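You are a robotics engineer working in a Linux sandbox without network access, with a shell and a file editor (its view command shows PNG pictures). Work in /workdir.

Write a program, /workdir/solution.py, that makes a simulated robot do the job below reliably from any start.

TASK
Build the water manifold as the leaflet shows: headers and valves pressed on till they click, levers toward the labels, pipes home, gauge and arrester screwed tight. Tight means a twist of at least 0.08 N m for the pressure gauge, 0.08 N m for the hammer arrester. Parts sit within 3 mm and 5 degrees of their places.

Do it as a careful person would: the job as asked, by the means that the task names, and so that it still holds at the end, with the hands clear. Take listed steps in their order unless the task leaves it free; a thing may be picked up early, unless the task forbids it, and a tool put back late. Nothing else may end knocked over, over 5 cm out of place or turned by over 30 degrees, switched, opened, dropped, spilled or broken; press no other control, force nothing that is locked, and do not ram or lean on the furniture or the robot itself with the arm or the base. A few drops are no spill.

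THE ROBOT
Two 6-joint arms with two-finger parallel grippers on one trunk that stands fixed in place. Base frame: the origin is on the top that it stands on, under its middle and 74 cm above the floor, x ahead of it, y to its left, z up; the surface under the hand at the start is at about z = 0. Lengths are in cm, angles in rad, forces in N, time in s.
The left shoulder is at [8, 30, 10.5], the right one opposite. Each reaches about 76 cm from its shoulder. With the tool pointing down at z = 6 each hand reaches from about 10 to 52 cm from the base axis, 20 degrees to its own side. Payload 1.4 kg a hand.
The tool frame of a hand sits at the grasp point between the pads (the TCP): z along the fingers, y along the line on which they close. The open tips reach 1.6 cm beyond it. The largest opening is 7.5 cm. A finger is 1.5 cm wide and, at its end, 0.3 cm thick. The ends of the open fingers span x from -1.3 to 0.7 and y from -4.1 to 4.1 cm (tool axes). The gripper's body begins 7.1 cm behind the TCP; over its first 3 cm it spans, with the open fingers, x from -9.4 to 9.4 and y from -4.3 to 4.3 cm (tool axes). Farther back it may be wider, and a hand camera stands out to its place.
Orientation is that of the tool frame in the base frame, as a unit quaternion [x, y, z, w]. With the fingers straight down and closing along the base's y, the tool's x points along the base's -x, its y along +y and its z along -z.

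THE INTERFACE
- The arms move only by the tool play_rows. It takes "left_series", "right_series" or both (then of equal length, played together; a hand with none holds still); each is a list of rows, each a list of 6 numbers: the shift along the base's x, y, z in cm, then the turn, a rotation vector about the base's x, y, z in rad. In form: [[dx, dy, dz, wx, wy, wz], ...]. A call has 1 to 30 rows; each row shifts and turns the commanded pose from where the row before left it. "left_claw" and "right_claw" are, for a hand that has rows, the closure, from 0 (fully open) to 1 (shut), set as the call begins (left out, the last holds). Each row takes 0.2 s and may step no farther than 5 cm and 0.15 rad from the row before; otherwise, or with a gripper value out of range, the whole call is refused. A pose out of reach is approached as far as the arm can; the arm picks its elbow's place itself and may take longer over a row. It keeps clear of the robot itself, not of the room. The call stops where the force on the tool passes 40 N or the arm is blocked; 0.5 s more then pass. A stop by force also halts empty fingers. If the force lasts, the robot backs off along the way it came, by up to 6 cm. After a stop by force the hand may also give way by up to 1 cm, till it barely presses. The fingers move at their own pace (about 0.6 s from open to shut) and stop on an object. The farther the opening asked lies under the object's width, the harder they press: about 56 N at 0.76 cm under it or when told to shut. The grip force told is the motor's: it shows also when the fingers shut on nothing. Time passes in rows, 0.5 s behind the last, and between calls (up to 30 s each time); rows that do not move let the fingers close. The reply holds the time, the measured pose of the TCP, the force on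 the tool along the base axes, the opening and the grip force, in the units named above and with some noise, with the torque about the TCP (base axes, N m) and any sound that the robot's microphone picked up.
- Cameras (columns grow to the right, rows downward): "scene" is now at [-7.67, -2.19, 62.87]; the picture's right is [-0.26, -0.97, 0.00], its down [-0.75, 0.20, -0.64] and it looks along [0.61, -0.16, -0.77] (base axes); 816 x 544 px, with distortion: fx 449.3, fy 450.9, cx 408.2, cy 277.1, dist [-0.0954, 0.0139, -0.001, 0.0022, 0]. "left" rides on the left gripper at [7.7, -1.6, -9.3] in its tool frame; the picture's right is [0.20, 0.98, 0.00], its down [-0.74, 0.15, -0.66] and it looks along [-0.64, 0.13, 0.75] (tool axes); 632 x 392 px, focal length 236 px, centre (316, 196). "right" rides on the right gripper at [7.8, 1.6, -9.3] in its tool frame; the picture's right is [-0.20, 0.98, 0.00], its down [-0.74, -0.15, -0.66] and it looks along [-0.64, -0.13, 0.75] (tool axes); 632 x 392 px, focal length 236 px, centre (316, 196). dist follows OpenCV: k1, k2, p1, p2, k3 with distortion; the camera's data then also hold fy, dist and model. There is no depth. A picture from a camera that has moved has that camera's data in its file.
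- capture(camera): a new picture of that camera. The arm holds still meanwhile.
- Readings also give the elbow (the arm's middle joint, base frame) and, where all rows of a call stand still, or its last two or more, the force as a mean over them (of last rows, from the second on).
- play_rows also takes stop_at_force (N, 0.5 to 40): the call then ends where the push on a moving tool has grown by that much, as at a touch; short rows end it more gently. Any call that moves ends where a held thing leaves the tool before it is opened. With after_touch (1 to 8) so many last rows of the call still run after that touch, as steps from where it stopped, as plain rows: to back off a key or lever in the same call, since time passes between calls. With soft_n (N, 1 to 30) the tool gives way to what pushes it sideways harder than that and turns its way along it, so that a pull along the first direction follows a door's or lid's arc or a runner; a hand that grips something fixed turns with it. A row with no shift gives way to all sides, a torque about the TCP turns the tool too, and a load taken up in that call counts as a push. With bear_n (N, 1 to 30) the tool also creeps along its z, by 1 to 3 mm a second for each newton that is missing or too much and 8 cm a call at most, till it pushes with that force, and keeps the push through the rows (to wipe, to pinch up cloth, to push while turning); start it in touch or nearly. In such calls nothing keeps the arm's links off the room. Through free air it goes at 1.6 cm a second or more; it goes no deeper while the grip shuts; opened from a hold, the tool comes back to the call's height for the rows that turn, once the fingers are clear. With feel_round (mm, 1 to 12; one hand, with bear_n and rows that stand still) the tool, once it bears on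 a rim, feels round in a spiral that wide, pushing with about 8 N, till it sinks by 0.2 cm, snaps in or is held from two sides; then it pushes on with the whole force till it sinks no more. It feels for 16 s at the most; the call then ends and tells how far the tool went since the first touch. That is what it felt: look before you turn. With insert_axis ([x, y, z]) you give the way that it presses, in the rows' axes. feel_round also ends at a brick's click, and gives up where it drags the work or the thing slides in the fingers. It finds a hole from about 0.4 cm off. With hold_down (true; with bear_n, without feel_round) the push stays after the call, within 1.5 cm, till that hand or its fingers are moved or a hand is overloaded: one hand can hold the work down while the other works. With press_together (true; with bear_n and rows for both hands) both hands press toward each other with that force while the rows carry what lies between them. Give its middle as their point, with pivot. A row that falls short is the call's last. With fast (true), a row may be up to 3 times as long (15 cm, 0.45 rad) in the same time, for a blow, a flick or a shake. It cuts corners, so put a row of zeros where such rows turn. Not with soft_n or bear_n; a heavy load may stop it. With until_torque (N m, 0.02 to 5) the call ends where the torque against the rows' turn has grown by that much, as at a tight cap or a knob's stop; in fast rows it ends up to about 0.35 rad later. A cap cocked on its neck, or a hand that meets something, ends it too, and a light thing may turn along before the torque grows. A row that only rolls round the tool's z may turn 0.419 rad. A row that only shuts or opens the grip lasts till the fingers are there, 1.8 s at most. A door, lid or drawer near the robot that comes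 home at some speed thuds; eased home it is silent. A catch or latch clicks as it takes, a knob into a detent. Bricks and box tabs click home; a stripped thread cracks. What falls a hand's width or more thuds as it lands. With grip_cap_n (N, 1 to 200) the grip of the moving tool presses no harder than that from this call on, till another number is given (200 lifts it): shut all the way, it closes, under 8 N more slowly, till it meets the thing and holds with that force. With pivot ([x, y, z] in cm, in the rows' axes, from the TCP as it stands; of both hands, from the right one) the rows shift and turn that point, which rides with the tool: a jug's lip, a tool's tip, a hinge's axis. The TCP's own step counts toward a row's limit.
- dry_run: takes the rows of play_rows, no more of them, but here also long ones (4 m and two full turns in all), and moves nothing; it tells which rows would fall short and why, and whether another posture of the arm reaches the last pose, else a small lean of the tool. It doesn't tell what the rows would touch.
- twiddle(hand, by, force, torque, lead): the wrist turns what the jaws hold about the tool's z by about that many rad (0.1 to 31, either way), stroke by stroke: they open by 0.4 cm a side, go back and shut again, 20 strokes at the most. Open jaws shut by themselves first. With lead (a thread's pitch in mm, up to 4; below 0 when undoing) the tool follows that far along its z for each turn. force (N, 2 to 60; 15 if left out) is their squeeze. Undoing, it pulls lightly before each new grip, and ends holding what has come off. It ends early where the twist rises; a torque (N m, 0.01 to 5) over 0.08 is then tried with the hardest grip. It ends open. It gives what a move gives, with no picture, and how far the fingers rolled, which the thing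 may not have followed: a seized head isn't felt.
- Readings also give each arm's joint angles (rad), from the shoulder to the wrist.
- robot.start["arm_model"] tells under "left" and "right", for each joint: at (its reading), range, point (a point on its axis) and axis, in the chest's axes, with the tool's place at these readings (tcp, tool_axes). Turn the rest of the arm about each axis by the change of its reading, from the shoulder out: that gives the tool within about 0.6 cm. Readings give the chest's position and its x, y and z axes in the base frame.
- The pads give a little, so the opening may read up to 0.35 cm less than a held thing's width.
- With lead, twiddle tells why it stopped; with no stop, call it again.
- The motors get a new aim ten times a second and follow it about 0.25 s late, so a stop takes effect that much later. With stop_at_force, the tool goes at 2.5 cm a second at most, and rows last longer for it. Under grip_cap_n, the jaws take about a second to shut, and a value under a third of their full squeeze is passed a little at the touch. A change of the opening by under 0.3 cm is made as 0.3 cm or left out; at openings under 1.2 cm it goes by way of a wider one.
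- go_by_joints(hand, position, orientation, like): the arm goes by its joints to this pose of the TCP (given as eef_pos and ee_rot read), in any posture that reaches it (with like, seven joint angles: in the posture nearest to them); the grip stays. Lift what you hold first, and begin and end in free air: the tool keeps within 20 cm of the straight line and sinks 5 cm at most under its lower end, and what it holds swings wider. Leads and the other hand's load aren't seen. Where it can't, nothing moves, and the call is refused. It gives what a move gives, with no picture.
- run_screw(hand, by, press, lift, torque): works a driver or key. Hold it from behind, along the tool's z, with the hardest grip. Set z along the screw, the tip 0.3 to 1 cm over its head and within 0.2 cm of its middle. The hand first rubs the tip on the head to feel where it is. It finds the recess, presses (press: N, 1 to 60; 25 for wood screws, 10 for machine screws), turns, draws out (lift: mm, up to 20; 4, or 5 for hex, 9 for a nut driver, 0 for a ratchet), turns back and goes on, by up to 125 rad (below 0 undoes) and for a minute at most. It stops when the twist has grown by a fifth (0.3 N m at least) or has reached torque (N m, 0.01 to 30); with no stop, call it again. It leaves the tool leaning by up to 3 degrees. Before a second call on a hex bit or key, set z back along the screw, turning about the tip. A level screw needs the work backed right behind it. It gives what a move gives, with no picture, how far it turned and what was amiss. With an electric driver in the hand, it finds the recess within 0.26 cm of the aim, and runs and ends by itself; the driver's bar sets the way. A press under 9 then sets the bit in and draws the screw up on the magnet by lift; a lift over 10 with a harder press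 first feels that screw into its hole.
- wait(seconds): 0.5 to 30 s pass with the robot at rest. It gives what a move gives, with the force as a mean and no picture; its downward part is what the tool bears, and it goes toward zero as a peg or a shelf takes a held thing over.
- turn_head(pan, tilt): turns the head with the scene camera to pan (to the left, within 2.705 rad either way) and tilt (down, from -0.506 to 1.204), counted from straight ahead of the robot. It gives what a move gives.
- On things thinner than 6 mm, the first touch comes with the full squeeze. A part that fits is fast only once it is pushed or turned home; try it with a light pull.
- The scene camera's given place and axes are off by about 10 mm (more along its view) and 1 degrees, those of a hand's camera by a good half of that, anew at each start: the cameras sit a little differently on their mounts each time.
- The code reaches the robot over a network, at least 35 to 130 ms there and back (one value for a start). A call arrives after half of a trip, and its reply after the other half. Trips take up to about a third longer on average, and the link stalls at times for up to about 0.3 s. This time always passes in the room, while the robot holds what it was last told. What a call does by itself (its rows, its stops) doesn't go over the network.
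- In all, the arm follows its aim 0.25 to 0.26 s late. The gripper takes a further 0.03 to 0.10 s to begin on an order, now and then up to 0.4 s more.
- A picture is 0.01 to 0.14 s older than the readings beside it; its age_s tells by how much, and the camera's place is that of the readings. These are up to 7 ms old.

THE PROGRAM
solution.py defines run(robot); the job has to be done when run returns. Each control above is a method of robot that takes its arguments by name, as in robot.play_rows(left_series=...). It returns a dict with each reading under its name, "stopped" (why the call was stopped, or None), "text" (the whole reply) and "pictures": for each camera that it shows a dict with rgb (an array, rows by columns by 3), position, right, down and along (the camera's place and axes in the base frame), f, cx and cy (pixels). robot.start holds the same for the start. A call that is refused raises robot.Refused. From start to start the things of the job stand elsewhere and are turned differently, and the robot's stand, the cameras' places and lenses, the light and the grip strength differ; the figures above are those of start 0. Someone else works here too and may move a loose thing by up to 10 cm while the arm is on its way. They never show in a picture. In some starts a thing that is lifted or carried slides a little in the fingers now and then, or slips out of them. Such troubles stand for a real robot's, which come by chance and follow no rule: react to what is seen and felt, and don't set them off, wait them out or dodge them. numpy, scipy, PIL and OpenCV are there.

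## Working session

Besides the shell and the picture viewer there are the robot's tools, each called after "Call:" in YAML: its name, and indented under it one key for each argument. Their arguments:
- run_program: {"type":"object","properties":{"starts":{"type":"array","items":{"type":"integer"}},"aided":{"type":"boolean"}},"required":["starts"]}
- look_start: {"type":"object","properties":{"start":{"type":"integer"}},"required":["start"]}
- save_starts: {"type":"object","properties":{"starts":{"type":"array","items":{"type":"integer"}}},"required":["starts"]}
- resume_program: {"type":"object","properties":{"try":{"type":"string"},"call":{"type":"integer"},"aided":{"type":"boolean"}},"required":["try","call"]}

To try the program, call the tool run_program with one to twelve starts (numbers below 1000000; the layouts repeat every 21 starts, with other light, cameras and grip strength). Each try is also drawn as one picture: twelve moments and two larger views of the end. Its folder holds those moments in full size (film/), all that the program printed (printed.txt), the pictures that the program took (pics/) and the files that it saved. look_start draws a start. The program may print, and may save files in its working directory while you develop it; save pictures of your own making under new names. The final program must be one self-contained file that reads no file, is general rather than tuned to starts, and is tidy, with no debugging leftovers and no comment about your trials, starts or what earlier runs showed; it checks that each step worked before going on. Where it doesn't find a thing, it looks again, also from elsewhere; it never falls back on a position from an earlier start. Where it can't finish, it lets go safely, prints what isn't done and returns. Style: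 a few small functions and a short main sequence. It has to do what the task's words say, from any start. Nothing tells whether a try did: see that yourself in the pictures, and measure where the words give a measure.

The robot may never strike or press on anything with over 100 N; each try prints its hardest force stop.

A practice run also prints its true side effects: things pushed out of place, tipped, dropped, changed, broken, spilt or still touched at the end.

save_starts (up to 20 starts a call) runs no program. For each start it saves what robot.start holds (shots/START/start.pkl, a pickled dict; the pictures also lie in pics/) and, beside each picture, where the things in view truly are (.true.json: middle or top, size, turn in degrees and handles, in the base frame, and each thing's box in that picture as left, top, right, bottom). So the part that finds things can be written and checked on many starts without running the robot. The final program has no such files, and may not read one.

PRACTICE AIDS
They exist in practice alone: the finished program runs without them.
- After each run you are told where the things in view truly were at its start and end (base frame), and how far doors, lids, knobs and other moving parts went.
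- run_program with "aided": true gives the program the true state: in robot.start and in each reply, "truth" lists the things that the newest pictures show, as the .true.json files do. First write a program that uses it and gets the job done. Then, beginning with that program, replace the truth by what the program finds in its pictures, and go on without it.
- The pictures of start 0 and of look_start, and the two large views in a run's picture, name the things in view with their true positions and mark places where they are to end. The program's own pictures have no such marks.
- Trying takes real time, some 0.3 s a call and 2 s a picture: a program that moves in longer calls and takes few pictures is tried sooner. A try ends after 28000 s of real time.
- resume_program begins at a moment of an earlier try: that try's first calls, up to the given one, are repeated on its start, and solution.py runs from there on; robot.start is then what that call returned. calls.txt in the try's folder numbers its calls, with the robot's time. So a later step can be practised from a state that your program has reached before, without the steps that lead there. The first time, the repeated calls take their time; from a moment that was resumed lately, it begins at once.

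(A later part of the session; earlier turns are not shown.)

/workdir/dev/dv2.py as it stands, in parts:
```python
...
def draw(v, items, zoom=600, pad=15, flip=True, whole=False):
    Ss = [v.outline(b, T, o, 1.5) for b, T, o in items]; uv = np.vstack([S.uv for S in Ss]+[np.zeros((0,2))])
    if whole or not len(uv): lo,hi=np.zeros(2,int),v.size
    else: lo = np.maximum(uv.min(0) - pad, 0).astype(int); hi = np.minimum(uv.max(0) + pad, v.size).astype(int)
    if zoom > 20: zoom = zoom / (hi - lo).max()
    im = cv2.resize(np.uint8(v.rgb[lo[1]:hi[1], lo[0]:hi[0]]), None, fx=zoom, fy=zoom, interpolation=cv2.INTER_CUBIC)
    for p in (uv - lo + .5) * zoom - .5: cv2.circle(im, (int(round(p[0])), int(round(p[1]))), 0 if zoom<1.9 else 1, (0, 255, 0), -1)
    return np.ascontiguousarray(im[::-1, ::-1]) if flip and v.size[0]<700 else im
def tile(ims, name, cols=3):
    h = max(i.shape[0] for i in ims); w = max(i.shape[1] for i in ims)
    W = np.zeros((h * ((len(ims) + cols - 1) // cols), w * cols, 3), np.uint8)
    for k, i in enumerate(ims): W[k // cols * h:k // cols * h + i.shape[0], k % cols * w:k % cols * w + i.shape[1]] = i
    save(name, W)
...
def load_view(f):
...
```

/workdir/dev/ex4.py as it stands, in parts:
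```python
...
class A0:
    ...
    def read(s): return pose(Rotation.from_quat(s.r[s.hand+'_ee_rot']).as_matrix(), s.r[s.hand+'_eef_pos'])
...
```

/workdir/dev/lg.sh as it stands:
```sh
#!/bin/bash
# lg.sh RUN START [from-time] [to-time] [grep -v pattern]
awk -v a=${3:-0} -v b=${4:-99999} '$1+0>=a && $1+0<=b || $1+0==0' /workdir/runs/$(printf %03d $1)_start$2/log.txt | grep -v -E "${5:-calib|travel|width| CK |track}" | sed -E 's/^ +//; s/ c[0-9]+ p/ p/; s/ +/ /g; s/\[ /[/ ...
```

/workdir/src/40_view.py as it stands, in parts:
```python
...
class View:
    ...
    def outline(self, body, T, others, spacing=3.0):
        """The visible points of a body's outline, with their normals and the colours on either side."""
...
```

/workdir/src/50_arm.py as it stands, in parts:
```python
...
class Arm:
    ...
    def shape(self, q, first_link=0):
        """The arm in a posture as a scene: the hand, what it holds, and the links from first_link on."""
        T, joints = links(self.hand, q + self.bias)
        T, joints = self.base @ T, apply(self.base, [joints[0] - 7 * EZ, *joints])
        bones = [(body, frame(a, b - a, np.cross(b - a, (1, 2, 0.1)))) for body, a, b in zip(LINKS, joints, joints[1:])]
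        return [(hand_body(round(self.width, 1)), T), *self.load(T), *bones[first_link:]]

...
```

View /workdir/runs/027_start48/film.png

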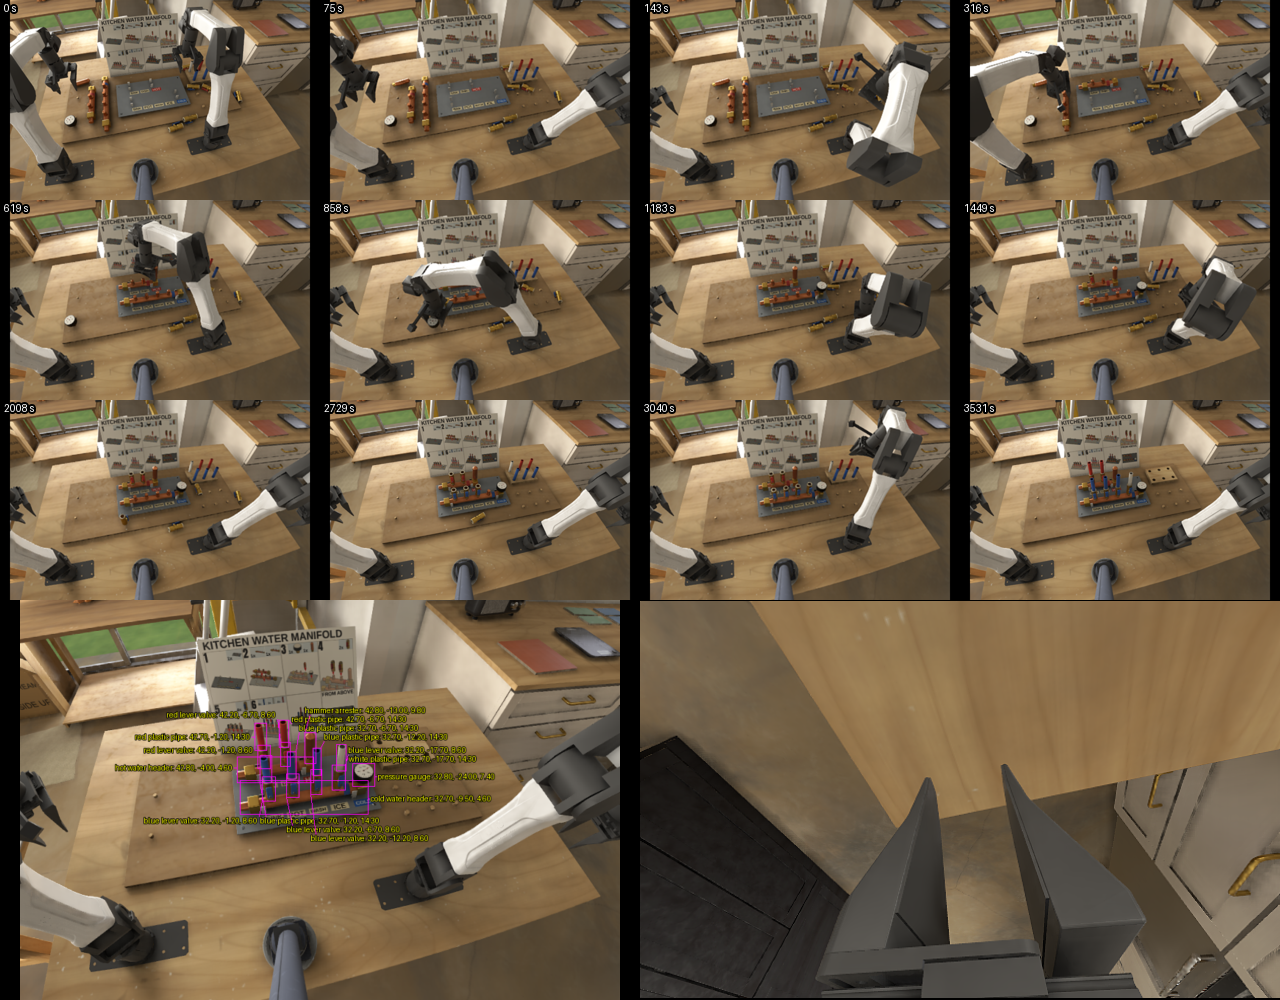

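```bash
cd /workdir/dev; X="calib| CK |track|width|twist|idle"; echo 46; W=170 ./lg.sh 27 46 3080 3200 "$X"; echo 54;  W=170 ./lg.sh 27 54 200 330 "$X|lineup|press"
```

```text
46
3085.0 p230 settle right miss [0.01 -0.00 0.28|0.2 -0.4 0.0] F [1.1, 0.8, 1.0] tare 0.23
3085.0 p231 load [0.74, 0.71, 0.79, 0.84, 0.51] 5 0.74 70 [-0.00 -0.00 -0.01|0.0 -0.0 0.1]
3085.0 p231 held est-true [0.4 -0.1 1.22] true [42.5, -1.3, 16.1] yaw 17.00 tilt 4
3085.0 p231 lineup 0.01 0.23 0.38
3089.1 p231 settle right miss [0.00 0.02 -0.07|-0.1 -0.0 0.1] F [0.7, 0.2, -0.8] tare 0.19
3089.1 p232 load [0.77, 0.64, 0.78, 0.75, 0.75] 5 0.77 71 [0.29 0.02 0.03|-0.1 0.9 0.0]
3089.1 p232 held est-true [0.29 -0.17 0.99] true [42.5, -1.3, 15.8] yaw 17.00 tilt 3
3089.1 p232 lineup 0.21 -0.28 0.88
3093.0 p232 settle right miss [-0.17 0.02 -0.30|-0.2 0.4 0.2] F [1.4, 1.1, 0.3] tare 0.30
3093.0 p233 load [0.85, 0.59, 0.75, 0.81, 0.74] 5 0.85 71 [-0.00 0.01 0.01|-0.0 -0.0 0.1]
3093.0 p233 held est-true [0.25 -0.13 0.97] true [42.5, -1.3, 15.8] yaw 16.00 tilt 4
3093.0 p233 lineup 0.19 -0.32 0.32
3097.0 p233 settle right miss [-0.13 -0.05 -0.04|0.0 0.2 0.1] F [-1.9, -1.0, -1.5] tare 0.33
3097.0 p234 load [0.7, 0.74, 0.79, 0.76, 0.53] 5 0.79 78 [0.20 -0.01 0.20|0.0 -0.6 -0.1]
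3097.0 p234 held est-true [0.21 -0.18 0.66] true [42.5, -1.3, 16.1] yaw 17.00 tilt 4
3097.0 p234 lineup 0.22 -0.33 0.38
3100.3 p234 settle right miss [0.04 0.07 0.17|0.3 -0.3 -0.2] F [-3.0, -1.1, -2.1] tare 0.17
3100.3 p235 load [0.74, 0.77, 0.59, 0.86, 0.73] 5 0.74 74 [0.02 0.00 0.05|-0.0 0.0 -0.0]
3100.3 p235 held est-true [0.27 -0.17 0.59] true [42.7, -1.1, 16.6] yaw 16.00 tilt 4
3100.3 p235 lineup 0.18 0.10 0.39
3108.9 p236 load [0.61, 0.69, 0.76, 0.69, 0.86] 5 0.86 76 [0.26 -0.04 0.79|0.3 2.7 0.2]
3108.9 p236 held est-true [0.7 0.04 -0.18] true [43.2, -0.9, 16.5] yaw 16.00 tilt 6
3108.9 p236 down 2 [0.23 0.1 -0. ] 1.88 1.06 0.38
3110.6 p237 load [0.9, 0.93, 0.46, 0.93, 0.5] 5 0.93 76 [-0.11 -0.02 0.16|0.2 -0.3 0.3]
3110.6 p237 held est-true [0.9 0.04 -0.19] true [43.2, -0.9, 17.5] yaw 16.00 tilt 6
3115.9 p237 settle right miss [0.00 -0.22 -0.12|-0.2 0.3 -0.0] F [0.8, 0.6, 0.1] tare 0.37
3115.9 p238 load [0.92, 0.8, 0.49, 0.77, 0.53] 5 0.92 77 [0.03 0.02 -0.05|0.1 0.1 0.5]
3115.9 p238 held est-true [0.87 0.13 -0.1 ] true [42.0, -1.9, 17.1] yaw 17.00 tilt 6
3115.9 p238 lineup 0.41 -0.13 0.63
3120.0 p238 settle right miss [-0.11 -0.06 -0.05|-0.2 0.1 0.1] F [-0.4, -1.4, -1.9] tare 0.47
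3120.0 p239 load [0.82, 0.73, 0.61, 0.76, 0.52] 5 0.82 73 [0.08 -0.00 -0.01|-0.0 0.2 -0.1]
3120.0 p239 held est-true [0.72 0.19 -0.14] true [42.1, -1.7, 17.2] yaw 18.00 tilt 6
3120.0 p239 lineup 0.26 -0.06 0.36
3124.1 p239 settle right miss [0.10 0.04 -0.09|-0.0 -0.0 0.0] F [-0.8, -0.7, -2.1] tare 0.41
3124.1 p240 load [0.9, 0.87, 0.63, 0.72, 0.64] 5 0.90 78 [-0.07 -0.01 0.04|0.0 -0.3 -0.0]
3124.1 p240 held est-true [0.77 0.26 -0.14] true [42.3, -1.5, 17.2] yaw 17.00 tilt 6
3124.1 p240 lineup 0.22 -0.08 0.28
3128.0 p240 settle right miss [0.17 -0.02 0.17|0.4 -0.2 -0.2] F [-1.2, -2.1, -2.0] tare 0.27
3128.0 p241 load [0.9, 0.87, 0.48, 0.87, 0.63] 5 0.90 78 [0.00 0.00 -0.00|-0.0 0.0 -0.0]
3128.0 p241 held est-true [0.77 0.1 -0.19] true [42.3, -1.4, 17.5] yaw 17.00 tilt 7
3128.0 p241 lineup 0.22 0.18 0.50
3131.8 p241 settle right miss [-0.02 0.02 -0.08|-0.1 -0.1 0.1] F [0.7, -1.4, -0.7] tare 0.20
3131.8 p242 load [0.78, 0.78, 0.63, 0.84, 0.54] 5 0.78 76 [0.16 0.02 -0.11|-0.1 0.7 0.2]
3131.8 p242 held est-true [0.69 0.16 -0.18] true [42.1, -1.6, 17.2] yaw 18.00 tilt 6
3131.8 p242 lineup 0.22 -0.11 0.59
3135.7 p242 settle right miss [-0.03 -0.12 -0.09|-0.2 0.3 0.0] F [0.7, 0.4, -0.7] tare 0.38
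3135.7 p243 load [0.88, 0.76, 0.62, 0.87, 0.55] 5 0.88 77 [-0.11 -0.01 0.04|0.0 -0.3 -0.1]
3135.7 p243 held est-true [0.71 0.19 -0.14] true [42.2, -1.6, 17.2] yaw 18.00 tilt 6
3135.7 p243 lineup 0.08 -0.07 0.17
3144.5 p244 load [0.79, 0.74, 0.81, 0.72, 0.75] 5 0.79 77 [-0.08 -0.01 0.06|0.0 -0.4 -0.1]
3144.5 p244 held est-true [0.76 0.21 -0.11] true [42.3, -1.4, 15.9] yaw 18.00 tilt 7
3144.5 p244 down 0 [0.23 0.1 -0. ] 1.27 0.30 0.75
3146.7 p244 settle right miss [-0.00 0.07 0.84|0.5 -1.0 -0.0] F [-0.8, -0.5, 6.2] tare 0.38
3148.3 p244 settle right miss [-0.09 -0.00 -0.11|-0.2 0.1 0.1] F [0.6, 0.1, 7.5] tare 0.38
3148.3 p244 press 10 0.76 0.12 [0.6, 0.1, 7.5] 1.43
3149.9 p244 settle right miss [-0.16 -0.05 -0.20|-0.6 0.5 -0.1] F [2.4, 1.2, 15.4] tare 0.38
3149.9 p244 press 15 0.54 0.19 [2.4, 1.2, 15.4] 1.43
3151.5 p244 settle right miss [-0.09 -0.11 -0.35|-0.6 0.6 0.1] F [2.4, 0.9, 18.7] tare 0.38
3151.5 p244 press 20 0.17 0.41 [2.4, 0.9, 18.7] 1.43
3153.1 p244 settle right miss [0.03 0.01 -0.60|-0.5 0.6 -0.1] F [0.1, 0.0, 19.1] tare 0.38
3153.1 p244 press 24 -0.44 0.50 [0.1, 0.0, 19.1] 1.43
3154.5 p245 load [0.76, 0.48, 0.71, 0.56, 0.75] 5 0.76 78 [0.03 -0.01 -0.02|0.0 0.1 -0.1]
3154.5 p245 held est-true [0.8 0.28 -0.19] true [42.1, -1.5, 15.5] yaw 17.00 tilt 7
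3154.5 p245 unloaded 0.84 [-0.1, 0.1, 1.2]
3157.9 p245 say play_rows stopped in row 9 (right hand): the arm was blocked; the commanded pose is now the measured one
3161.6 p245 SETBACK stopped in row 9 (right hand): the arm was blocked; the commanded pose is now the measured one
3162.4 p246 load [0.87, 0.74, 0.48, 0.85, 0.47] 5 0.87 77 [-0.01 -0.00 -0.01|-0.0 -0.0 -0.0]
3162.4 p246 held est-true [0.72 0.17 -0.17] true [42.1, -1.5, 19.9] yaw 17.00 tilt 8
3162.4 p246 PLAN red plastic pipe [41.66 -1.42 19.73] right steps 2 h[0. 0. 7.4] w3.6/3.6 tilt 42->40 to [21. -15. 1.] up1 cost 0.0
3172.9 p246 travel right [19.92 -15.19 12.78] miss [-0.23 -0.17 0.08|0.3 0.1 0.2]
3172.9 p247 load [0.81, 0.85, 0.51, 0.85, 0.45] 5 0.81 77 [0.02 0.04 -0.04|-0.2 0.1 0.2]
3172.9 p247 held est-true [0.73 -0.13 -0.18] true [21.6, -15.0, 9.7] yaw -12.00 tilt 6
3177.3 p247 settle right miss [-0.29 -0.27 0.00|-0.1 0.3 0.2] F [0.5, 1.7, -0.4] tare 0.38
3179.7 p247 settle right miss [-0.31 -0.23 -0.03|-0.2 0.4 0.2] F [-0.3, -0.1, 0.6] tare 0.38
3182.1 p247 settle right miss [-0.27 -0.22 -0.07|-0.1 0.2 0.1] F [0.3, 0.2, -0.5] tare 0.38
3185.7 p247 PLAN red plastic pipe [21.44 -15.1 5.41] right steps 1 h[0. 0. 5.6] w3.6/3.6 tilt 36->36 to [42. -1. 10.] up1 cost 0.9
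3191.5 p247 travel right [21.71 -15.22 10.12] miss [0.04 -0.12 -0.06|-0.4 0.3 -0.2]
3191.5 p248 pre 0.87 [-0.5 -0.27 0.01] [0.13 0.16 -0.08]
3194.2 p248 settle right miss [0.01 -0.06 -0.10|-0.4 0.1 -0.2] F [0.1, 0.0, 0.5] tare 0.51
3198.2 p248 settle right miss [-0.02 0.05 0.05|0.0 -0.0 -0.1] F [1.2, 1.7, 0.5] tare 0.51
54
204.0 p28 settle left miss [0.07 -0.11 0.24|-0.4 0.1 0.2] F [-0.5, -2.0, -3.1] tare 0.63
206.5 p28 settle left miss [0.04 -0.16 0.28|-0.8 -0.1 -0.1] F [0.8, -0.4, -4.0] tare 0.63
208.8 p28 settle left miss [0.08 -0.16 0.25|-0.7 0.1 0.1] F [-1.1, 1.7, -5.2] tare 0.63
212.1 p28 PLAN hot water header [36.18 -14.31 3.4 ] right steps 2 h[0. 0. 4.6] w3.6/3.6 tilt 36->54 to [16. -53. 0.] up1 cost 1.6
221.1 p28 travel left [26.19 43.02 14.25] miss [0.07 -0.20 0.00|-0.4 -0.0 -0.8]
231.9 p28 travel right [33.09 -12.87 8.27] miss [0.23 0.12 0.31|0.6 -0.5 0.2]
231.9 p29 pre 0.82 [0.1 -0.09 0. ] [-0.36 0.55 -0.53]
234.6 p29 settle right miss [0.23 0.05 0.18|0.4 -0.5 0.1] F [-0.2, -0.3, 0.4] tare 0.65
238.5 p29 settle right miss [0.06 0.00 0.01|-0.0 0.0 -0.2] F [-0.1, -0.1, 0.2] tare 0.65
242.0 p30 load [0.84, 0.84, 0.67, 0.82, 0.45] 5 0.84 268 [-0.02 0.06 -0.07|-0.4 -0.4 -0.1]
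242.0 p30 held est-true [0.14 -0.12 0.18] true [35.1, -14.9, 7.4] yaw -61.00 tilt 91
242.0 p30 PLAN hot water header [36.61 -14.32 7.58] right steps 2 h[0. 0. 4.6] w3.6/3.6 tilt 36->54 to [16. -53. 0.] up1 cost 0.0
256.9 p30 say play_rows heard: thud / stopped in row 20 (right hand): the held thing left the tool; the commanded pose is now the measured one
257.6 p30 SETBACK stopped in row 20 (right hand): the held thing left the tool; the commanded pose is now the measured one
258.4 p30 DROPPED [17.62 -49.48 11.88]
265.1 p30 travel right [14.51 -44.84 18.19] miss [0.14 0.01 0.12|-0.3 -0.5 -0.5]
265.1 p31 update hot water [15.9 -48.8 3. ] 0.82; blue leve [25.5 -55.8 1.6] 0.82
265.1 p31 PLAN hot water header [15.94 -48.83 2.96] right steps 1 h[0. -2.8 1.6] w4.8/4.8 tilt 9->9 to [44. -0. 2.] up1 cost 0.9
277.8 p31 travel right [16.12 -48.62 6.54] miss [0.08 0.11 0.09|0.3 -0.7 -0.6]
277.8 p32 pre 0.86 [0.04 0.05 0.19] [0.81 -0.2 -0.2 ]
280.6 p32 settle right miss [0.01 0.03 -0.07|0.3 0.1 0.0] F [0.1, -0.2, 0.4] tare 0.93
284.7 p32 settle right miss [0.01 0.10 0.03|0.1 0.0 0.3] F [0.4, -0.4, -0.3] tare 0.93
288.7 p33 load [0.61, 0.59, 0.55, 0.59, 0.53] 5 0.61 258 [-0.00 0.02 -0.02|-0.5 -0.8 0.7]
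288.7 p33 held est-true [-0.3 -0.03 0.46] true [14.3, -48.9, 6.7] yaw 109.00 tilt 0
288.7 p33 PLAN hot water header [16.06 -48.64 7.16] right steps 1 h[0. -2.8 1.6] w4.8/4.8 tilt 8->8 to [44. -0. 2.] up1 cost 0.0
302.1 p33 travel right [44.01 -3.23 8.34] miss [0.06 0.03 0.21|0.0 -0.4 -0.2]
302.1 p34 load [0.49, 0.53, 0.52, 0.52, 0.39] 5 0.53 250 [-0.04 0.01 0.18|-0.1 -0.4 -0.4]
302.1 p34 held est-true [0.05 -0.42 0.21] true [42.8, -3.5, 8.4] yaw -90.00 tilt 1
306.8 p34 settle right miss [-0.06 0.07 0.42|0.1 -0.5 0.3] F [0.8, -0.1, -3.5] tare 0.37
306.8 p35 load [0.53, 0.44, 0.59, 0.44, 0.49] 5 0.59 244 [-0.23 0.02 0.11|-0.3 -0.6 -0.2]
306.8 p35 held est-true [0.11 -0.21 0.1 ] true [42.7, -3.8, 8.1] yaw -89.00 tilt 1
309.9 p35 settle right miss [0.00 -0.03 -0.01|-0.2 -0.0 0.1] F [-0.6, 0.3, -4.5] tare 0.09
309.9 p36 load [0.59, 0.55, 0.61, 0.55, 0.39] 5 0.59 244 [0.19 0.01 -0.14|-0.1 0.2 0.1]
309.9 p36 held est-true [0.08 -0.44 0.26] true [42.8, -4.1, 7.7] yaw -90.00 tilt 1
313.1 p36 settle right miss [0.10 -0.03 0.08|0.1 -0.2 -0.1] F [0.8, 0.9, -3.4] tare 0.02
313.1 p37 load [0.57, 0.5, 0.62, 0.5, 0.48] 5 0.62 245 [-0.01 -0.00 0.02|0.0 -0.1 -0.0]
313.1 p37 held est-true [0.09 -0.39 0.11] true [42.9, -4.0, 7.8] yaw -90.00 tilt 0
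322.4 p38 load [0.58, 0.58, 0.53, 0.6, 0.52] 5 0.58 252 [0.04 0.02 -0.24|-0.4 -0.4 0.4]
322.4 p38 held est-true [0.02 -0.44 0.41] true [42.8, -4.0, 5.8] yaw -90.00 tilt 2
322.4 p38 down 0 [0.01 0.1 -0. ] 1.51 0.18 1.10
324.2 p38 settle right miss [-0.09 -0.06 0.28|0.1 0.3 -0.2] F [3.7, 3.1, 2.6] tare 0.02
325.8 p38 settle right miss [0.03 -0.03 -0.07|0.0 0.2 -0.2] F [-0.5, 0.6, 5.4] tare 0.02
327.4 p38 settle right miss [-0.02 -0.01 -0.04|-0.1 0.1 0.1] F [-2.5, -1.4, 8.4] tare 0.02
328.9 p38 say play_rows heard: snap
328.9 p38 settle right miss [-0.05 0.02 -0.18|-0.0 0.3 -0.1] F [3.2, 1.2, 16.3] tare 0.02
```

```bash
cd /workdir/dev; X="calib| CK |track|width|twist|idle"; grep -n -B12 -A6 "passed its li" ../runs/027_start48/log.txt | cut -c1-190; echo 50;  W=170 ./lg.sh 27 50 3290 3715 "$X|settle|press|held est" | head -90
```

```text
887-2075.2 c761 p149    held est-true [ 0.12 -0.08 -0.1 ] true [32.2, -1.3, 11.4] yaw -90.00 tilt 2
888-2075.2 c761 p149    track 57 m 0.93 n 868 [0.03 -0.08 -0.00|0.3 -0.4 -0.1] cpu 0.29
889-2075.2 c761 p149   lineup 0.09 -0.03 0.43
890-2084.0 c764 p150    load [0.64, 0.42, 0.36, 0.62, 0.37, 0.8, 0.44] 7 0.80 176 [-0.02 0.01 -0.17|0.0 -2.0 0.3]
891-2084.0 c764 p150    held est-true [-0.06 -0.06  0.04] true [32.1, -1.2, 10.1] yaw -90.00 tilt 2
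892-2084.0 c764 p150    track 57 m 0.92 n 893 [0.02 -0.06 -0.00|0.3 -0.4 -0.1] cpu 0.31
893-2084.0 c764 p150   down 0 [ 0.1  -0.01 -0.  ] 1.57 0.12 1.68
894-2086.2 c765 p150  settle right miss [-0.16 -0.09 0.56|0.5 -0.3 0.1] F [0.7, 0.7, 7.1] tare 0.28
895-2087.8 c766 p150  settle right miss [-0.05 0.02 -0.07|-0.1 0.5 -0.0] F [1.6, 2.1, 8.9] tare 0.28
896-2087.8 c766 p150   press 10 0.49 0.23 [1.6, 2.1, 8.9] 2.30
897-2089.4 c767 p150  settle right miss [-0.07 -0.05 -0.19|-0.2 0.2 0.1] F [-0.9, -0.6, 10.7] tare 0.28
898-2089.4 c767 p150   press 15 0.31 0.34 [-0.9, -0.6, 10.7] 2.30
899:2090.5 c768 p150    say play_rows heard: snap / stopped in row 3 (right hand): the force on the tool passed its limit at 40 N (the readings are from after the stop); the commanded pose i
900-2093.8 c772 p150  width 4.32 -> 4.31 grip 0.10
901-2095.6 c774 p151    track 57 m 0.84 n 989 [-0.02 -0.11 -0.10|0.3 -0.2 -0.1] cpu 0.26
902-2095.6 c774 p151   seen [0.91, 0.91, 0.79] [-0.01 0.03 0.02|-0.3 0.4 -0.6]
903-2095.6 c774 p151 DONE blue lever valve true-seat [-0.07  0.    0.02] true [32.2, -1.2, 8.6] yaw -90.00 tilt 0 [5.2, 12.0]
904-2095.6 c774 p151 CK 774
905-2095.6 c774 p151 PLAN blue lever valve [ 16.86 -17.43   1.47] right steps 3 h[0.  0.  3.4] w7.5/7.5 tilt 10->31 to [ 24. -14.   2.] up0 cost 2.0 cpu 10.62
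50
3290.1 p307 load [0.65, 0.65, 0.52, 0.45, 0.32] 5 0.65 117 [0.05 -0.01 -0.04|0.1 0.3 -0.1]
3290.1 p307 unloaded -0.03 [-1.5, -0.9, 0.8]
3294.6 p308 seen [0.81, 0.58, 0.85] [-0.03 0.03 -0.11|-0.1 0.2 0.1]
3294.6 p308 DONE blue plastic pipe true-seat [-0.1 0. -0.05] true [32.7, -12.2, 14.3] yaw -116.00 tilt 0 [9.8, 18.8]
3294.6 p308 PLAN white plastic pipe [48.46 -36.88 5.41] right steps 1 h[0. 0. 5.6] w3.6/3.6 tilt 17->18 to [34. -19. 10.] up1 cost 0.6
3308.3 p308 travel right [48.59 -37. 9.84] miss [0.01 -0.18 -0.29|-0.3 0.7 -0.6]
3308.3 p309 pre 0.78 [-0.2 -0.04 0.09] [-0.33 0.41 -0.11]
3320.6 p310 load [0.55, 0.42, 0.46, 0.41, 0.58] 5 0.55 105 [-0.04 0.06 0.06|-0.2 0.3 0.4]
3320.6 p310 PLAN white plastic pipe [48.49 -36.97 9.43] right steps 1 h[0. 0. 5.6] w3.6/3.6 tilt 17->18 to [34. -19. 10.] up1 cost 0.0
3329.5 p310 travel right [33.72 -19.25 18.89] miss [0.04 -0.10 -0.10|0.4 0.6 1.2]
3329.5 p311 load [0.55, 0.2, 0.29, 0.32, 0.39] 5 0.55 105 [0.01 0.01 -0.07|-0.2 -0.1 0.2]
3334.4 p312 load [0.5, 0.45, 0.25, 0.44, 0.51] 5 0.50 96 [-0.15 -0.01 0.03|-0.0 -0.9 0.0]
3334.4 p312 lineup 0.37 -0.06 0.87
3337.9 p313 load [0.48, 0.48, 0.19, 0.37, 0.52] 5 0.48 97 [-0.02 -0.02 -0.02|0.2 0.2 -0.2]
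3337.9 p313 lineup 0.22 0.09 0.44
3341.4 p314 load [0.49, 0.34, 0.2, 0.4, 0.36] 5 0.49 95 [-0.03 -0.01 -0.02|0.0 -0.2 -0.1]
3341.4 p314 lineup 0.12 -0.10 0.38
3350.0 p315 load [0.28, 0.31, 0.21, 0.21, 0.25, 0.22, 0.05] 25 0.28 96 [0.06 -0.03 -0.07|0.3 0.6 -0.4]
3353.5 p315 SETBACK the white plastic pipe can't be made out in the fingers
3354.2 p316 load [0.48, 0.56, 0.25, 0.34, 0.36] 5 0.56 88 [-0.10 -0.01 -0.01|0.0 0.9 -0.2]
3354.2 p316 PLAN white plastic pipe [33.73 -19.14 19.46] right steps 2 h[0. 0. 5.6] w3.6/3.6 tilt 18->18 to [23. -16. 1.] up1 cost 0.0
3367.8 p316 travel right [23.14 -16.49 10. ] miss [-0.13 -0.16 0.13|0.4 0.3 0.4]
3367.8 p317 load [0.49, 0.49, 0.35, 0.44, 0.27] 5 0.49 90 [0.00 0.03 -0.01|-0.2 0.1 0.2]
3378.0 p317 PLAN white plastic pipe [23.47 -16.34 5.41] right steps 1 h[0. 0. 5.6] w3.6/3.6 tilt 18->18 to [34. -19. 10.] up1 cost 0.6
3382.6 p317 travel right [23.82 -16.38 10.01] miss [0.23 -0.04 -0.11|0.3 -0.6 0.5]
3382.6 p318 pre 0.93 [-0.16 -0.3 0.19] [0.29 -0.51 1.4 ]
3395.0 p319 load [0.46, 0.48, 0.31, 0.65, 0.39] 5 0.46 95 [-0.07 0.07 0.08|-0.4 -0.3 0.6]
3395.0 p319 PLAN white plastic pipe [23.65 -16.66 9.53] right steps 1 h[0. 0. 5.6] w3.6/3.6 tilt 19->18 to [34. -19. 10.] up1 cost 0.0
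3404.1 p319 travel right [33.88 -19.32 19.01] miss [0.23 -0.20 -0.06|-0.3 0.0 -0.1]
3404.1 p320 load [0.49, 0.42, 0.19, 0.58, 0.27] 5 0.49 94 [0.12 0.02 -0.00|-0.1 0.8 0.0]
3408.9 p321 load [0.47, 0.58, 0.19, 0.62, 0.47] 5 0.58 89 [-0.15 -0.02 0.08|-0.0 0.2 -0.1]
3408.9 p321 lineup 0.41 -0.06 0.38
3412.4 p322 load [0.53, 0.53, 0.19, 0.53, 0.45] 5 0.53 90 [0.01 0.01 -0.00|-0.1 0.2 0.1]
3412.4 p322 lineup 0.26 0.04 0.37
3415.8 p323 load [0.58, 0.58, 0.21, 0.58, 0.48] 5 0.58 90 [-0.02 -0.01 0.01|0.1 0.0 -0.2]
3415.8 p323 lineup 0.12 -0.07 0.44
3424.5 p324 load [0.3, 0.33, 0.19, 0.48, 0.35, 0.2, 0.16] 25 0.30 84 [-0.10 -0.01 0.03|0.1 -0.4 -0.2]
3427.9 p324 SETBACK the white plastic pipe can't be made out in the fingers
3428.6 p325 load [0.56, 0.56, 0.4, 0.4, 0.56] 5 0.56 88 [0.03 -0.01 -0.01|0.0 0.1 -0.0]
3428.6 p325 PLAN white plastic pipe [33.52 -19.18 19.3 ] right steps 2 h[0. 0. 5.6] w3.6/3.6 tilt 19->19 to [23. -16. 1.] up1 cost 0.0
3440.9 p325 travel right [23.25 -16.39 10.1 ] miss [-0.08 -0.07 -0.08|0.4 0.4 0.5]
3440.9 p326 load [0.46, 0.46, 0.36, 0.54, 0.53] 5 0.46 91 [-0.03 0.02 0.00|-0.1 -0.1 0.2]
3453.2 p326 PLAN white plastic pipe [23.47 -16.34 5.41] right steps 1 h[0. 0. 5.6] w3.6/3.6 tilt 18->18 to [34. -19. 10.] up1 cost 0.6
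3458.2 p326 travel right [23.83 -16.41 10.1 ] miss [0.24 -0.07 -0.02|0.3 -0.4 0.8]
3458.2 p327 pre 0.91 [0.08 -0.18 0.15] [0.39 -0.4 -0.57]
3470.6 p328 load [0.48, 0.52, 0.4, 0.46, 0.51] 5 0.48 101 [-0.04 0.07 0.09|-0.4 -0.2 0.6]
3470.6 p328 PLAN white plastic pipe [23.84 -16.55 9.22] right steps 1 h[0. 0. 5.6] w3.5/3.6 tilt 19->18 to [34. -19. 10.] up1 cost 0.0
3484.4 p328 travel right [33.79 -19.42 18.82] miss [0.08 -0.30 -0.32|-0.8 -0.1 -0.1]
3484.4 p329 load [0.44, 0.34, 0.18, 0.48, 0.34, 0.12, 0.38] 25 0.44 99 [0.03 0.00 -0.00|-0.0 0.2 -0.0]
3489.5 p330 load [0.51, 0.4, 0.24, 0.52, 0.37] 5 0.51 98 [-0.03 0.00 0.00|0.0 -0.0 0.0]
3489.5 p330 lineup 0.29 -0.32 0.45
3492.9 p331 load [0.46, 0.57, 0.4, 0.56, 0.49] 5 0.57 90 [-0.03 -0.02 0.06|0.0 0.8 -0.3]
3492.9 p331 lineup 0.29 -0.02 0.67
3496.4 p332 load [0.56, 0.56, 0.41, 0.48, 0.56] 5 0.56 89 [-0.02 0.01 0.00|-0.0 -0.0 0.0]
3496.4 p332 lineup 0.25 -0.03 0.46
3499.9 p333 load [0.53, 0.53, 0.26, 0.53, 0.52] 5 0.53 90 [0.04 0.01 -0.00|-0.0 0.2 0.0]
3499.9 p333 lineup 0.09 0.02 0.42
3508.5 p334 load [0.33, 0.41, 0.26, 0.36, 0.37, 0.18, 0.21] 25 0.41 82 [-0.42 -0.03 0.23|0.2 -0.3 -0.3]
3508.5 p334 down 0 [0.25 -0.04 -0. ] 0.91 0.43 0.60
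3518.5 p335 load [0.3, 0.3, 0.22, 0.37, 0.31, 0.2, 0.23] 25 0.30 81 [0.03 -0.00 -0.00|0.0 0.1 -0.0]
3521.8 p335 SETBACK the white plastic pipe can't be made out in the fingers
3522.5 p336 load [0.42, 0.59, 0.39, 0.48, 0.39] 5 0.59 86 [0.36 0.02 -0.20|-0.1 0.6 0.1]
3522.5 p336 PLAN white plastic pipe [33.77 -19.09 18.33] right steps 2 h[0. 0. 5.6] w3.6/3.6 tilt 19->19 to [23. -16. 1.] up1 cost 0.0
3532.5 p336 travel right [23.41 -16.29 10.51] miss [0.10 0.04 0.26|0.4 0.1 0.1]
3532.5 p337 load [0.56, 0.56, 0.35, 0.53, 0.44] 5 0.56 87 [0.03 0.02 -0.02|-0.1 0.2 0.2]
3545.4 p337 PLAN white plastic pipe [23.47 -16.34 5.41] right steps 1 h[0. 0. 5.6] w3.6/3.6 tilt 18->18 to [34. -19. 10.] up1 cost 0.6
3550.1 p337 travel right [23.81 -16.53 9.86] miss [0.22 -0.19 -0.26|0.2 -0.6 0.5]
3550.1 p338 pre 0.95 [0.05 -0.29 0.18] [0.34 -0.61 -0.79]
3562.5 p339 load [0.44, 0.45, 0.31, 0.51, 0.54, 0.11, 0.21] 25 0.44 97 [0.01 0.10 0.09|-0.7 -0.1 0.9]
3562.5 p339 PLAN white plastic pipe [23.8 -16.97 9.24] right steps 1 h[0. 0. 5.6] w3.6/3.6 tilt 19->18 to [34. -19. 10.] up1 cost 0.0
3576.2 p339 travel right [33.83 -19.39 18.93] miss [0.19 -0.30 -0.31|-0.5 0.0 0.2]
3576.2 p340 load [0.47, 0.21, 0.4, 0.41, 0.35] 5 0.47 95 [0.05 -0.03 -0.01|0.3 0.4 -0.4]
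3581.0 p341 load [0.45, 0.53, 0.21, 0.44, 0.45] 5 0.53 87 [-0.08 -0.01 0.10|-0.0 0.6 -0.1]
3581.0 p341 lineup 0.55 -0.29 0.65
3584.4 p342 load [0.57, 0.57, 0.45, 0.47, 0.49] 5 0.57 90 [0.03 0.01 -0.02|-0.0 0.4 0.0]
3584.4 p342 lineup 0.09 -0.09 0.74
3593.0 p343 load [0.21, 0.37, 0.19, 0.39, 0.34, 0.27, 0.23] 25 0.37 78 [-0.41 -0.03 0.25|0.2 -0.2 -0.4]
3593.0 p343 down 0 [0.25 -0.04 -0. ] 0.87 0.39 0.42
3602.9 p344 load [0.29, 0.36, 0.24, 0.45, 0.33, 0.21, 0.22] 25 0.29 78 [0.02 -0.02 0.01|0.2 0.3 -0.4]
3606.3 p344 SETBACK the white plastic pipe can't be made out in the fingers
3607.1 p345 load [0.43, 0.43, 0.49, 0.47, 0.44, 0.43, 0.43] 25 0.43 81 [0.07 0.01 -0.03|-0.1 0.3 0.2]
3607.1 p345 PLAN white plastic pipe [34.06 -19.21 18.2 ] right steps 2 h[0. 0. 5.6] w3.6/3.6 tilt 19->19 to [23. -16. 1.] up1 cost 0.0
3616.3 p345 travel right [22.8 -16.49 10.52] miss [-0.10 -0.16 0.07|0.1 0.4 0.5]
3616.3 p346 load [0.45, 0.53, 0.39, 0.56, 0.54] 5 0.53 87 [0.34 0.03 -0.19|-0.2 0.0 0.0]
3628.9 p346 PLAN white plastic pipe [23.47 -16.34 5.41] right steps 1 h[0. 0. 5.6] w3.6/3.6 tilt 18->18 to [34. -19. 10.] up1 cost 0.6
3633.6 p346 travel right [23.57 -16.54 9.93] miss [-0.02 -0.20 -0.19|-0.3 -0.1 0.3]
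3633.6 p347 pre 0.91 [-0.13 -0.39 0.17] [0.37 -0.44 -1.13]
3646.0 p348 load [0.55, 0.56, 0.3, 0.51, 0.55] 5 0.55 102 [-0.02 0.07 0.11|-0.4 -0.1 0.7]
3646.0 p348 PLAN white plastic pipe [23.64 -16.74 9.12] right steps 1 h[0. 0. 5.6] w3.6/3.6 tilt 19->18 to [34. -19. 10.] up1 cost 0.0
3659.5 p348 travel right [33.92 -19.26 18.96] miss [0.13 -0.14 -0.28|-0.5 0.1 0.1]
```

```bash
cd /workdir/dev; cat dv2.py; cat y3.py; python3 y3.py 27 50 314 315
```

```text
import os
os.environ['OPENBLAS_NUM_THREADS']='1'
import sys,glob,json,pickle,time
from PIL import Image
for _f in sorted(glob.glob('/workdir/src/*.py')): exec(compile(open(_f).read(),_f,'exec'))
np.set_printoptions(precision=3, suppress=True, linewidth=170)
def rundir(n,s='*'): return sorted(glob.glob(f'/workdir/runs/{n:03d}_start{s}'))[0]
def save(n,a): Image.fromarray(np.uint8(a)).save(f'/workdir/v/{n}.png')
def truth(s):
    return list({(t['name'],tuple(t['centre'])):t for f in glob.glob(f'/workdir/shots/{s}/pics/*.true.json') for t in json.load(open(f))['things']}.values())
def draw(v, items, zoom=600, pad=15, flip=True, whole=False):
    Ss = [v.outline(b, T, o, 1.5) for b, T, o in items]; uv = np.vstack([S.uv for S in Ss]+[np.zeros((0,2))])
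    if whole or not len(uv): lo,hi=np.zeros(2,int),v.size
    else: lo = np.maximum(uv.min(0) - pad, 0).astype(int); hi = np.minimum(uv.max(0) + pad, v.size).astype(int)
    if zoom > 20: zoom = zoom / (hi - lo).max()
    im = cv2.resize(np.uint8(v.rgb[lo[1]:hi[1], lo[0]:hi[0]]), None, fx=zoom, fy=zoom, interpolation=cv2.INTER_CUBIC)
    for p in (uv - lo + .5) * zoom - .5: cv2.circle(im, (int(round(p[0])), int(round(p[1]))), 0 if zoom<1.9 else 1, (0, 255, 0), -1)
    return np.ascontiguousarray(im[::-1, ::-1]) if flip and v.size[0]<700 else im
def tile(ims, name, cols=3):
    h = max(i.shape[0] for i in ims); w = max(i.shape[1] for i in ims)
    W = np.zeros((h * ((len(ims) + cols - 1) // cols), w * cols, 3), np.uint8)
    for k, i in enumerate(ims): W[k // cols * h:k // cols * h + i.shape[0], k % cols * w:k % cols * w + i.shape[1]] = i
    save(name, W)
def ortho(v,x0,x1,y0,y1,z,s=20):
    X,Y=np.meshgrid(np.arange(x1,x0,-1/s),np.arange(y1,y0,-1/s),indexing='ij')
    uv=v.project(np.stack([X,Y,X*0+z],-1)).astype(np.float32)
    return np.uint8(np.clip(cv2.remap(v.rgb,uv[...,0],uv[...,1],cv2.INTER_CUBIC),0,255))
P0=shift((36.3,-10,PLATE_TOP))
def kind_of(name): return [k for k in KINDS if k.name==name][0]
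def load_view(f):
    d=pickle.load(open(f,'rb')); v=View.__new__(View); v.rgb=np.float32(d['rgb']); v.focal=d['focal']; v.centre=d['centre']; v.T=d['T']; v.size=np.array(v.rgb.shape[1::-1])
    b=Bench.__new__(Bench); b.plate=d['plate']; b.mounted=[Part(kind_of(n),T) for n,T in d['mounted']]; b.loose=[Part(kind_of(n),T) for n,T in d['loose']]; b.arms=[]
    b.vacated=[]; b.looks=[]; b.slack={}
    b.built=joined([p for p in b.mounted if not p.kind.round])
    for h,a in zip(SIDE,d['arms']):
        A=Arm.__new__(Arm); A.hand=h; A.told=forward(h,a['q']); A.width=a['width']; A.base=a['base']; A.bias=a['bias']; A.mount=a['mount']; A.held=a['held'] and Part(kind_of(a['held'][0]),a['held'][1]); b.arms.append(A)
    if d['tag']=='scene': hid=[p for A in b.arms for p in A.shape(A.q)]; A=None
    else: A=b.arms[d['tag']=='right']; hid=[(finger_body(round(A.width,2)),A.pose)]+A.load(A.pose)
    v.balance(b.things()+hid)
    return SimpleNamespace(v=v,b=b,hid=hid,arm=A,d=d,W=b.plate@inv(P0))
def est_truth(p,W):
    """centre, yaw, tilt of a found part in the truth's terms"""
    T=inv(W)@p.T; return apply(T,p.kind.body.mid), np.degrees(np.arccos(T[2,2]))
PAL=np.uint8([(230,200,0),(220,110,50),(255,0,0),(0,60,255),(110,85,60),(150,150,150),(255,255,255),(0,0,0),(250,240,200),(60,90,60)])
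from dv2 import *
r,s=sys.argv[1:3]; ims=[]
for p in sys.argv[3:]:
    L=load_view(f'/workdir/runs/{int(r):03d}_start{s}/view{int(p):03d}.pkl'); b=L.b
    th=b.things()+L.hid
    items=[(bd,T,[x for x in th if x[1] is not T or x[0] is not bd]) for bd,T in th[2:]]
    ims.append(draw(L.v,items,zoom=1,whole=True))
    print(p,[(t['name'][:10],t['centre'],t['yaw'],t['tilt']) for t in L.d['truth'] or [] if 'valve' in t['name']][:4])
tile(ims,'a',2)
314 [('blue lever', [32.3, -12.2, 8.6], -87.0, 0), ('blue lever', [32.3, -6.7, 8.6], -89.0, 0), ('blue lever', [32.2, -17.7, 8.6], -88.0, 0), ('blue lever', [32.3, -1.1, 8.6], -90.0, 0)]
315 [('blue lever', [32.3, -12.2, 8.6], -87.0, 0), ('blue lever', [32.3, -6.7, 8.6], -89.0, 0), ('blue lever', [32.2, -17.7, 8.6], -88.0, 0), ('blue lever', [32.3, -1.1, 8.6], -90.0, 0)]
```

```bash
cd /workdir/dev; cat > z1.py <<'EOF'
from dv2 import *
ims=[]
for a in sys.argv[1:]:
    r,s,p=a.split(':')
    L=load_view(f'/workdir/runs/{int(r):03d}_start{s}/view{int(p):03d}.pkl'); b=L.b
    bd,T=L.hid[1]
    im=draw(L.v,[(bd,T,L.hid[:1])],zoom=420,pad=25)
    uv=L.v.outline(bd,T,L.hid[:1],1.5).uv; lo=np.maximum(uv.min(0)-25,0).astype(int); hi=np.minimum(uv.max(0)+25,L.v.size).astype(int)
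    raw=cv2.resize(np.uint8(L.v.rgb[lo[1]:hi[1],lo[0]:hi[0]]),im.shape[1::-1],interpolation=cv2.INTER_CUBIC)[::-1,::-1]
    ims+=[raw,im]
tile(ims,'a',4)
EOF
python3 z1.py 27:50:314 27:50:315 27:46:243 27:46:235
```

```text
(no output)
```

View /workdir/v/a.png

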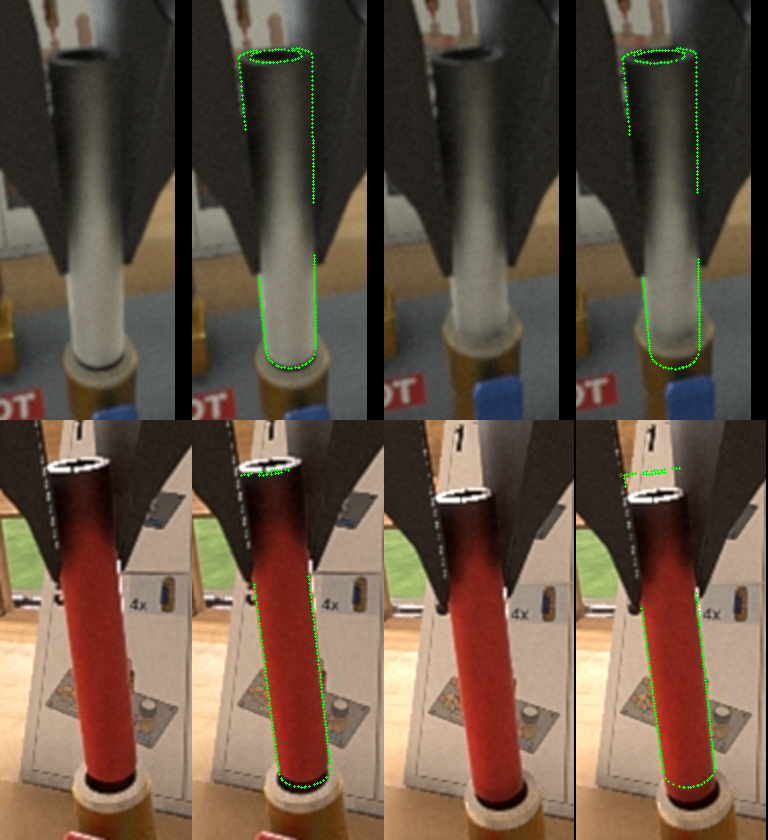

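```bash
cd /workdir; grep -l Traceback runs/02[3-7]*/log.txt; grep -h "Stopped" runs/02[3-7]*/printed.txt | sort | uniq -c; 
python3 - <<'EOF'
import glob,re
import numpy as np
for d in sorted(glob.glob('/workdir/runs/027_start*')):
    L=open(d+'/log.txt').read().split('\n')
    out=[];idle=None;tw=[]
    for l in L:
        if ' idle ' in l:
            if tw: out.append((idle,tw))
            idle=eval(l.split('idle')[1]); tw=[]
        elif ' twist ' in l: tw.append([float(x) for x in l.split('twist')[1].split()])
    out.append((idle,tw))
    mounts=[l.split()[5] for l in L if ' mount ' in l]
    cal=[l for l in L if ' calib ' in l]
    print(d[-2:],mounts,'pics at end of calib',cal[-1].split()[2],' | '.join('idle %.2f..%.2f last %s turned %.1f'%(min(i),max(i),[t[0] for t in tw[-4:]],tw[-1][1]) for i,tw in out))
EOF
```

```text
runs/023_start11/log.txt
runs/023_start12/log.txt
runs/023_start13/log.txt
runs/023_start16/log.txt
runs/023_start4/log.txt
runs/023_start9/log.txt
runs/024_start30/log.txt
runs/026_start10/log.txt
runs/026_start17/log.txt
runs/026_start26/log.txt
runs/026_start27/log.txt
runs/026_start32/log.txt
      1 Stopped: no clear way for the right arm
      1 Stopped: no place for the white plastic pipe
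      1 Stopped: something is in the fingers' way
      1 Stopped: the fingers missed the hammer arrester
      1 Stopped: the hammer arrester isn't where it was
      1 Stopped: the red lever valve can't be gripped
      1 Stopped: the red plastic pipe can't be gripped
31 ['0.83', '0.69'] pics at end of calib p19 idle 0.03..0.06 last [0.07, 0.13, 0.46, 0.42] turned 20.3 | idle -0.01..0.05 last [0.07, 0.07, 0.21, 0.32] turned 19.6
38 ['0.85', '0.70'] pics at end of calib p19 idle -0.01..0.07 last [0.06, 0.03, 0.19, 0.34] turned 19.7 | idle -0.01..0.05 last [0.03, 0.14, 0.37, 0.57] turned 20.3
43 ['0.77', '0.77'] pics at end of calib p19 idle 0.04..0.09 last [0.06, 0.08, 0.64, 0.6] turned 19.9 | idle 0.06..0.10 last [0.07, 0.19, 0.79, 0.52] turned 19.9
44 ['0.79', '0.74'] pics at end of calib p19 idle 0.01..0.08 last [0.09, 0.17, 0.36, 0.43] turned 20.3 | idle 0.05..0.07 last [0.05, 0.16, 0.69, 0.43] turned 20.3
46 ['0.75', '0.80'] pics at end of calib p19 idle 0.04..0.07 last [0.09, 0.15, 0.51, 0.41] turned 20.3 | idle 0.02..0.05 last [0.06, 0.03, 0.62, 0.34] turned 19.6
47 ['0.81', '0.81'] pics at end of calib p19 idle 0.04..0.07 last [0.06, 0.18, 0.45, 0.57] turned 20.3 | idle 0.00..0.08 last [0.07, 0.2, 0.78, 0.57] turned 20.3
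48 ['0.77', '0.70'] pics at end of calib p19 idle 0.01..0.07 last [0.08, 0.1, 0.34, 0.47] turned 20.0 | idle 0.05..0.08 last [0.04, 0.08, 0.46, 0.4] turned 19.9
50 ['0.78', '0.78'] pics at end of calib p19 idle 0.01..0.08 last [0.08, 0.12, 0.37, 0.5] turned 20.0 | idle 0.03..0.08 last [0.07, 0.14, 0.48, 0.58] turned 19.9
51 ['0.83', '0.77'] pics at end of calib p19 idle 0.01..0.06 last [0.07, 0.08, 0.21, 0.59] turned 19.7 | idle 0.03..0.08 last [0.08, 0.1, 0.21, 0.83] turned 19.6
53 ['0.81', '0.74'] pics at end of calib p19 idle 0.02..0.03 last [0.07, 0.14, 0.52, 0.39] turned 20.0 | idle 0.01..0.05 last [0.03, 0.12, 0.74, 0.52] turned 19.9
54 ['0.77', '0.81'] pics at end of calib p19 idle 0.00..0.09 last [0.06, 0.04, 0.59, 0.58] turned 19.9 | idle 0.01..0.07 last [0.04, 0.08, 0.87, 0.61] turned 19.9
58 ['0.81', '0.76'] pics at end of calib p19 idle 0.01..0.08 last [0.07, 0.1, 0.59, 0.56] turned 19.9 | idle 0.01..0.07 last [0.13, 0.07, 0.2, 0.27] turned 19.2
```

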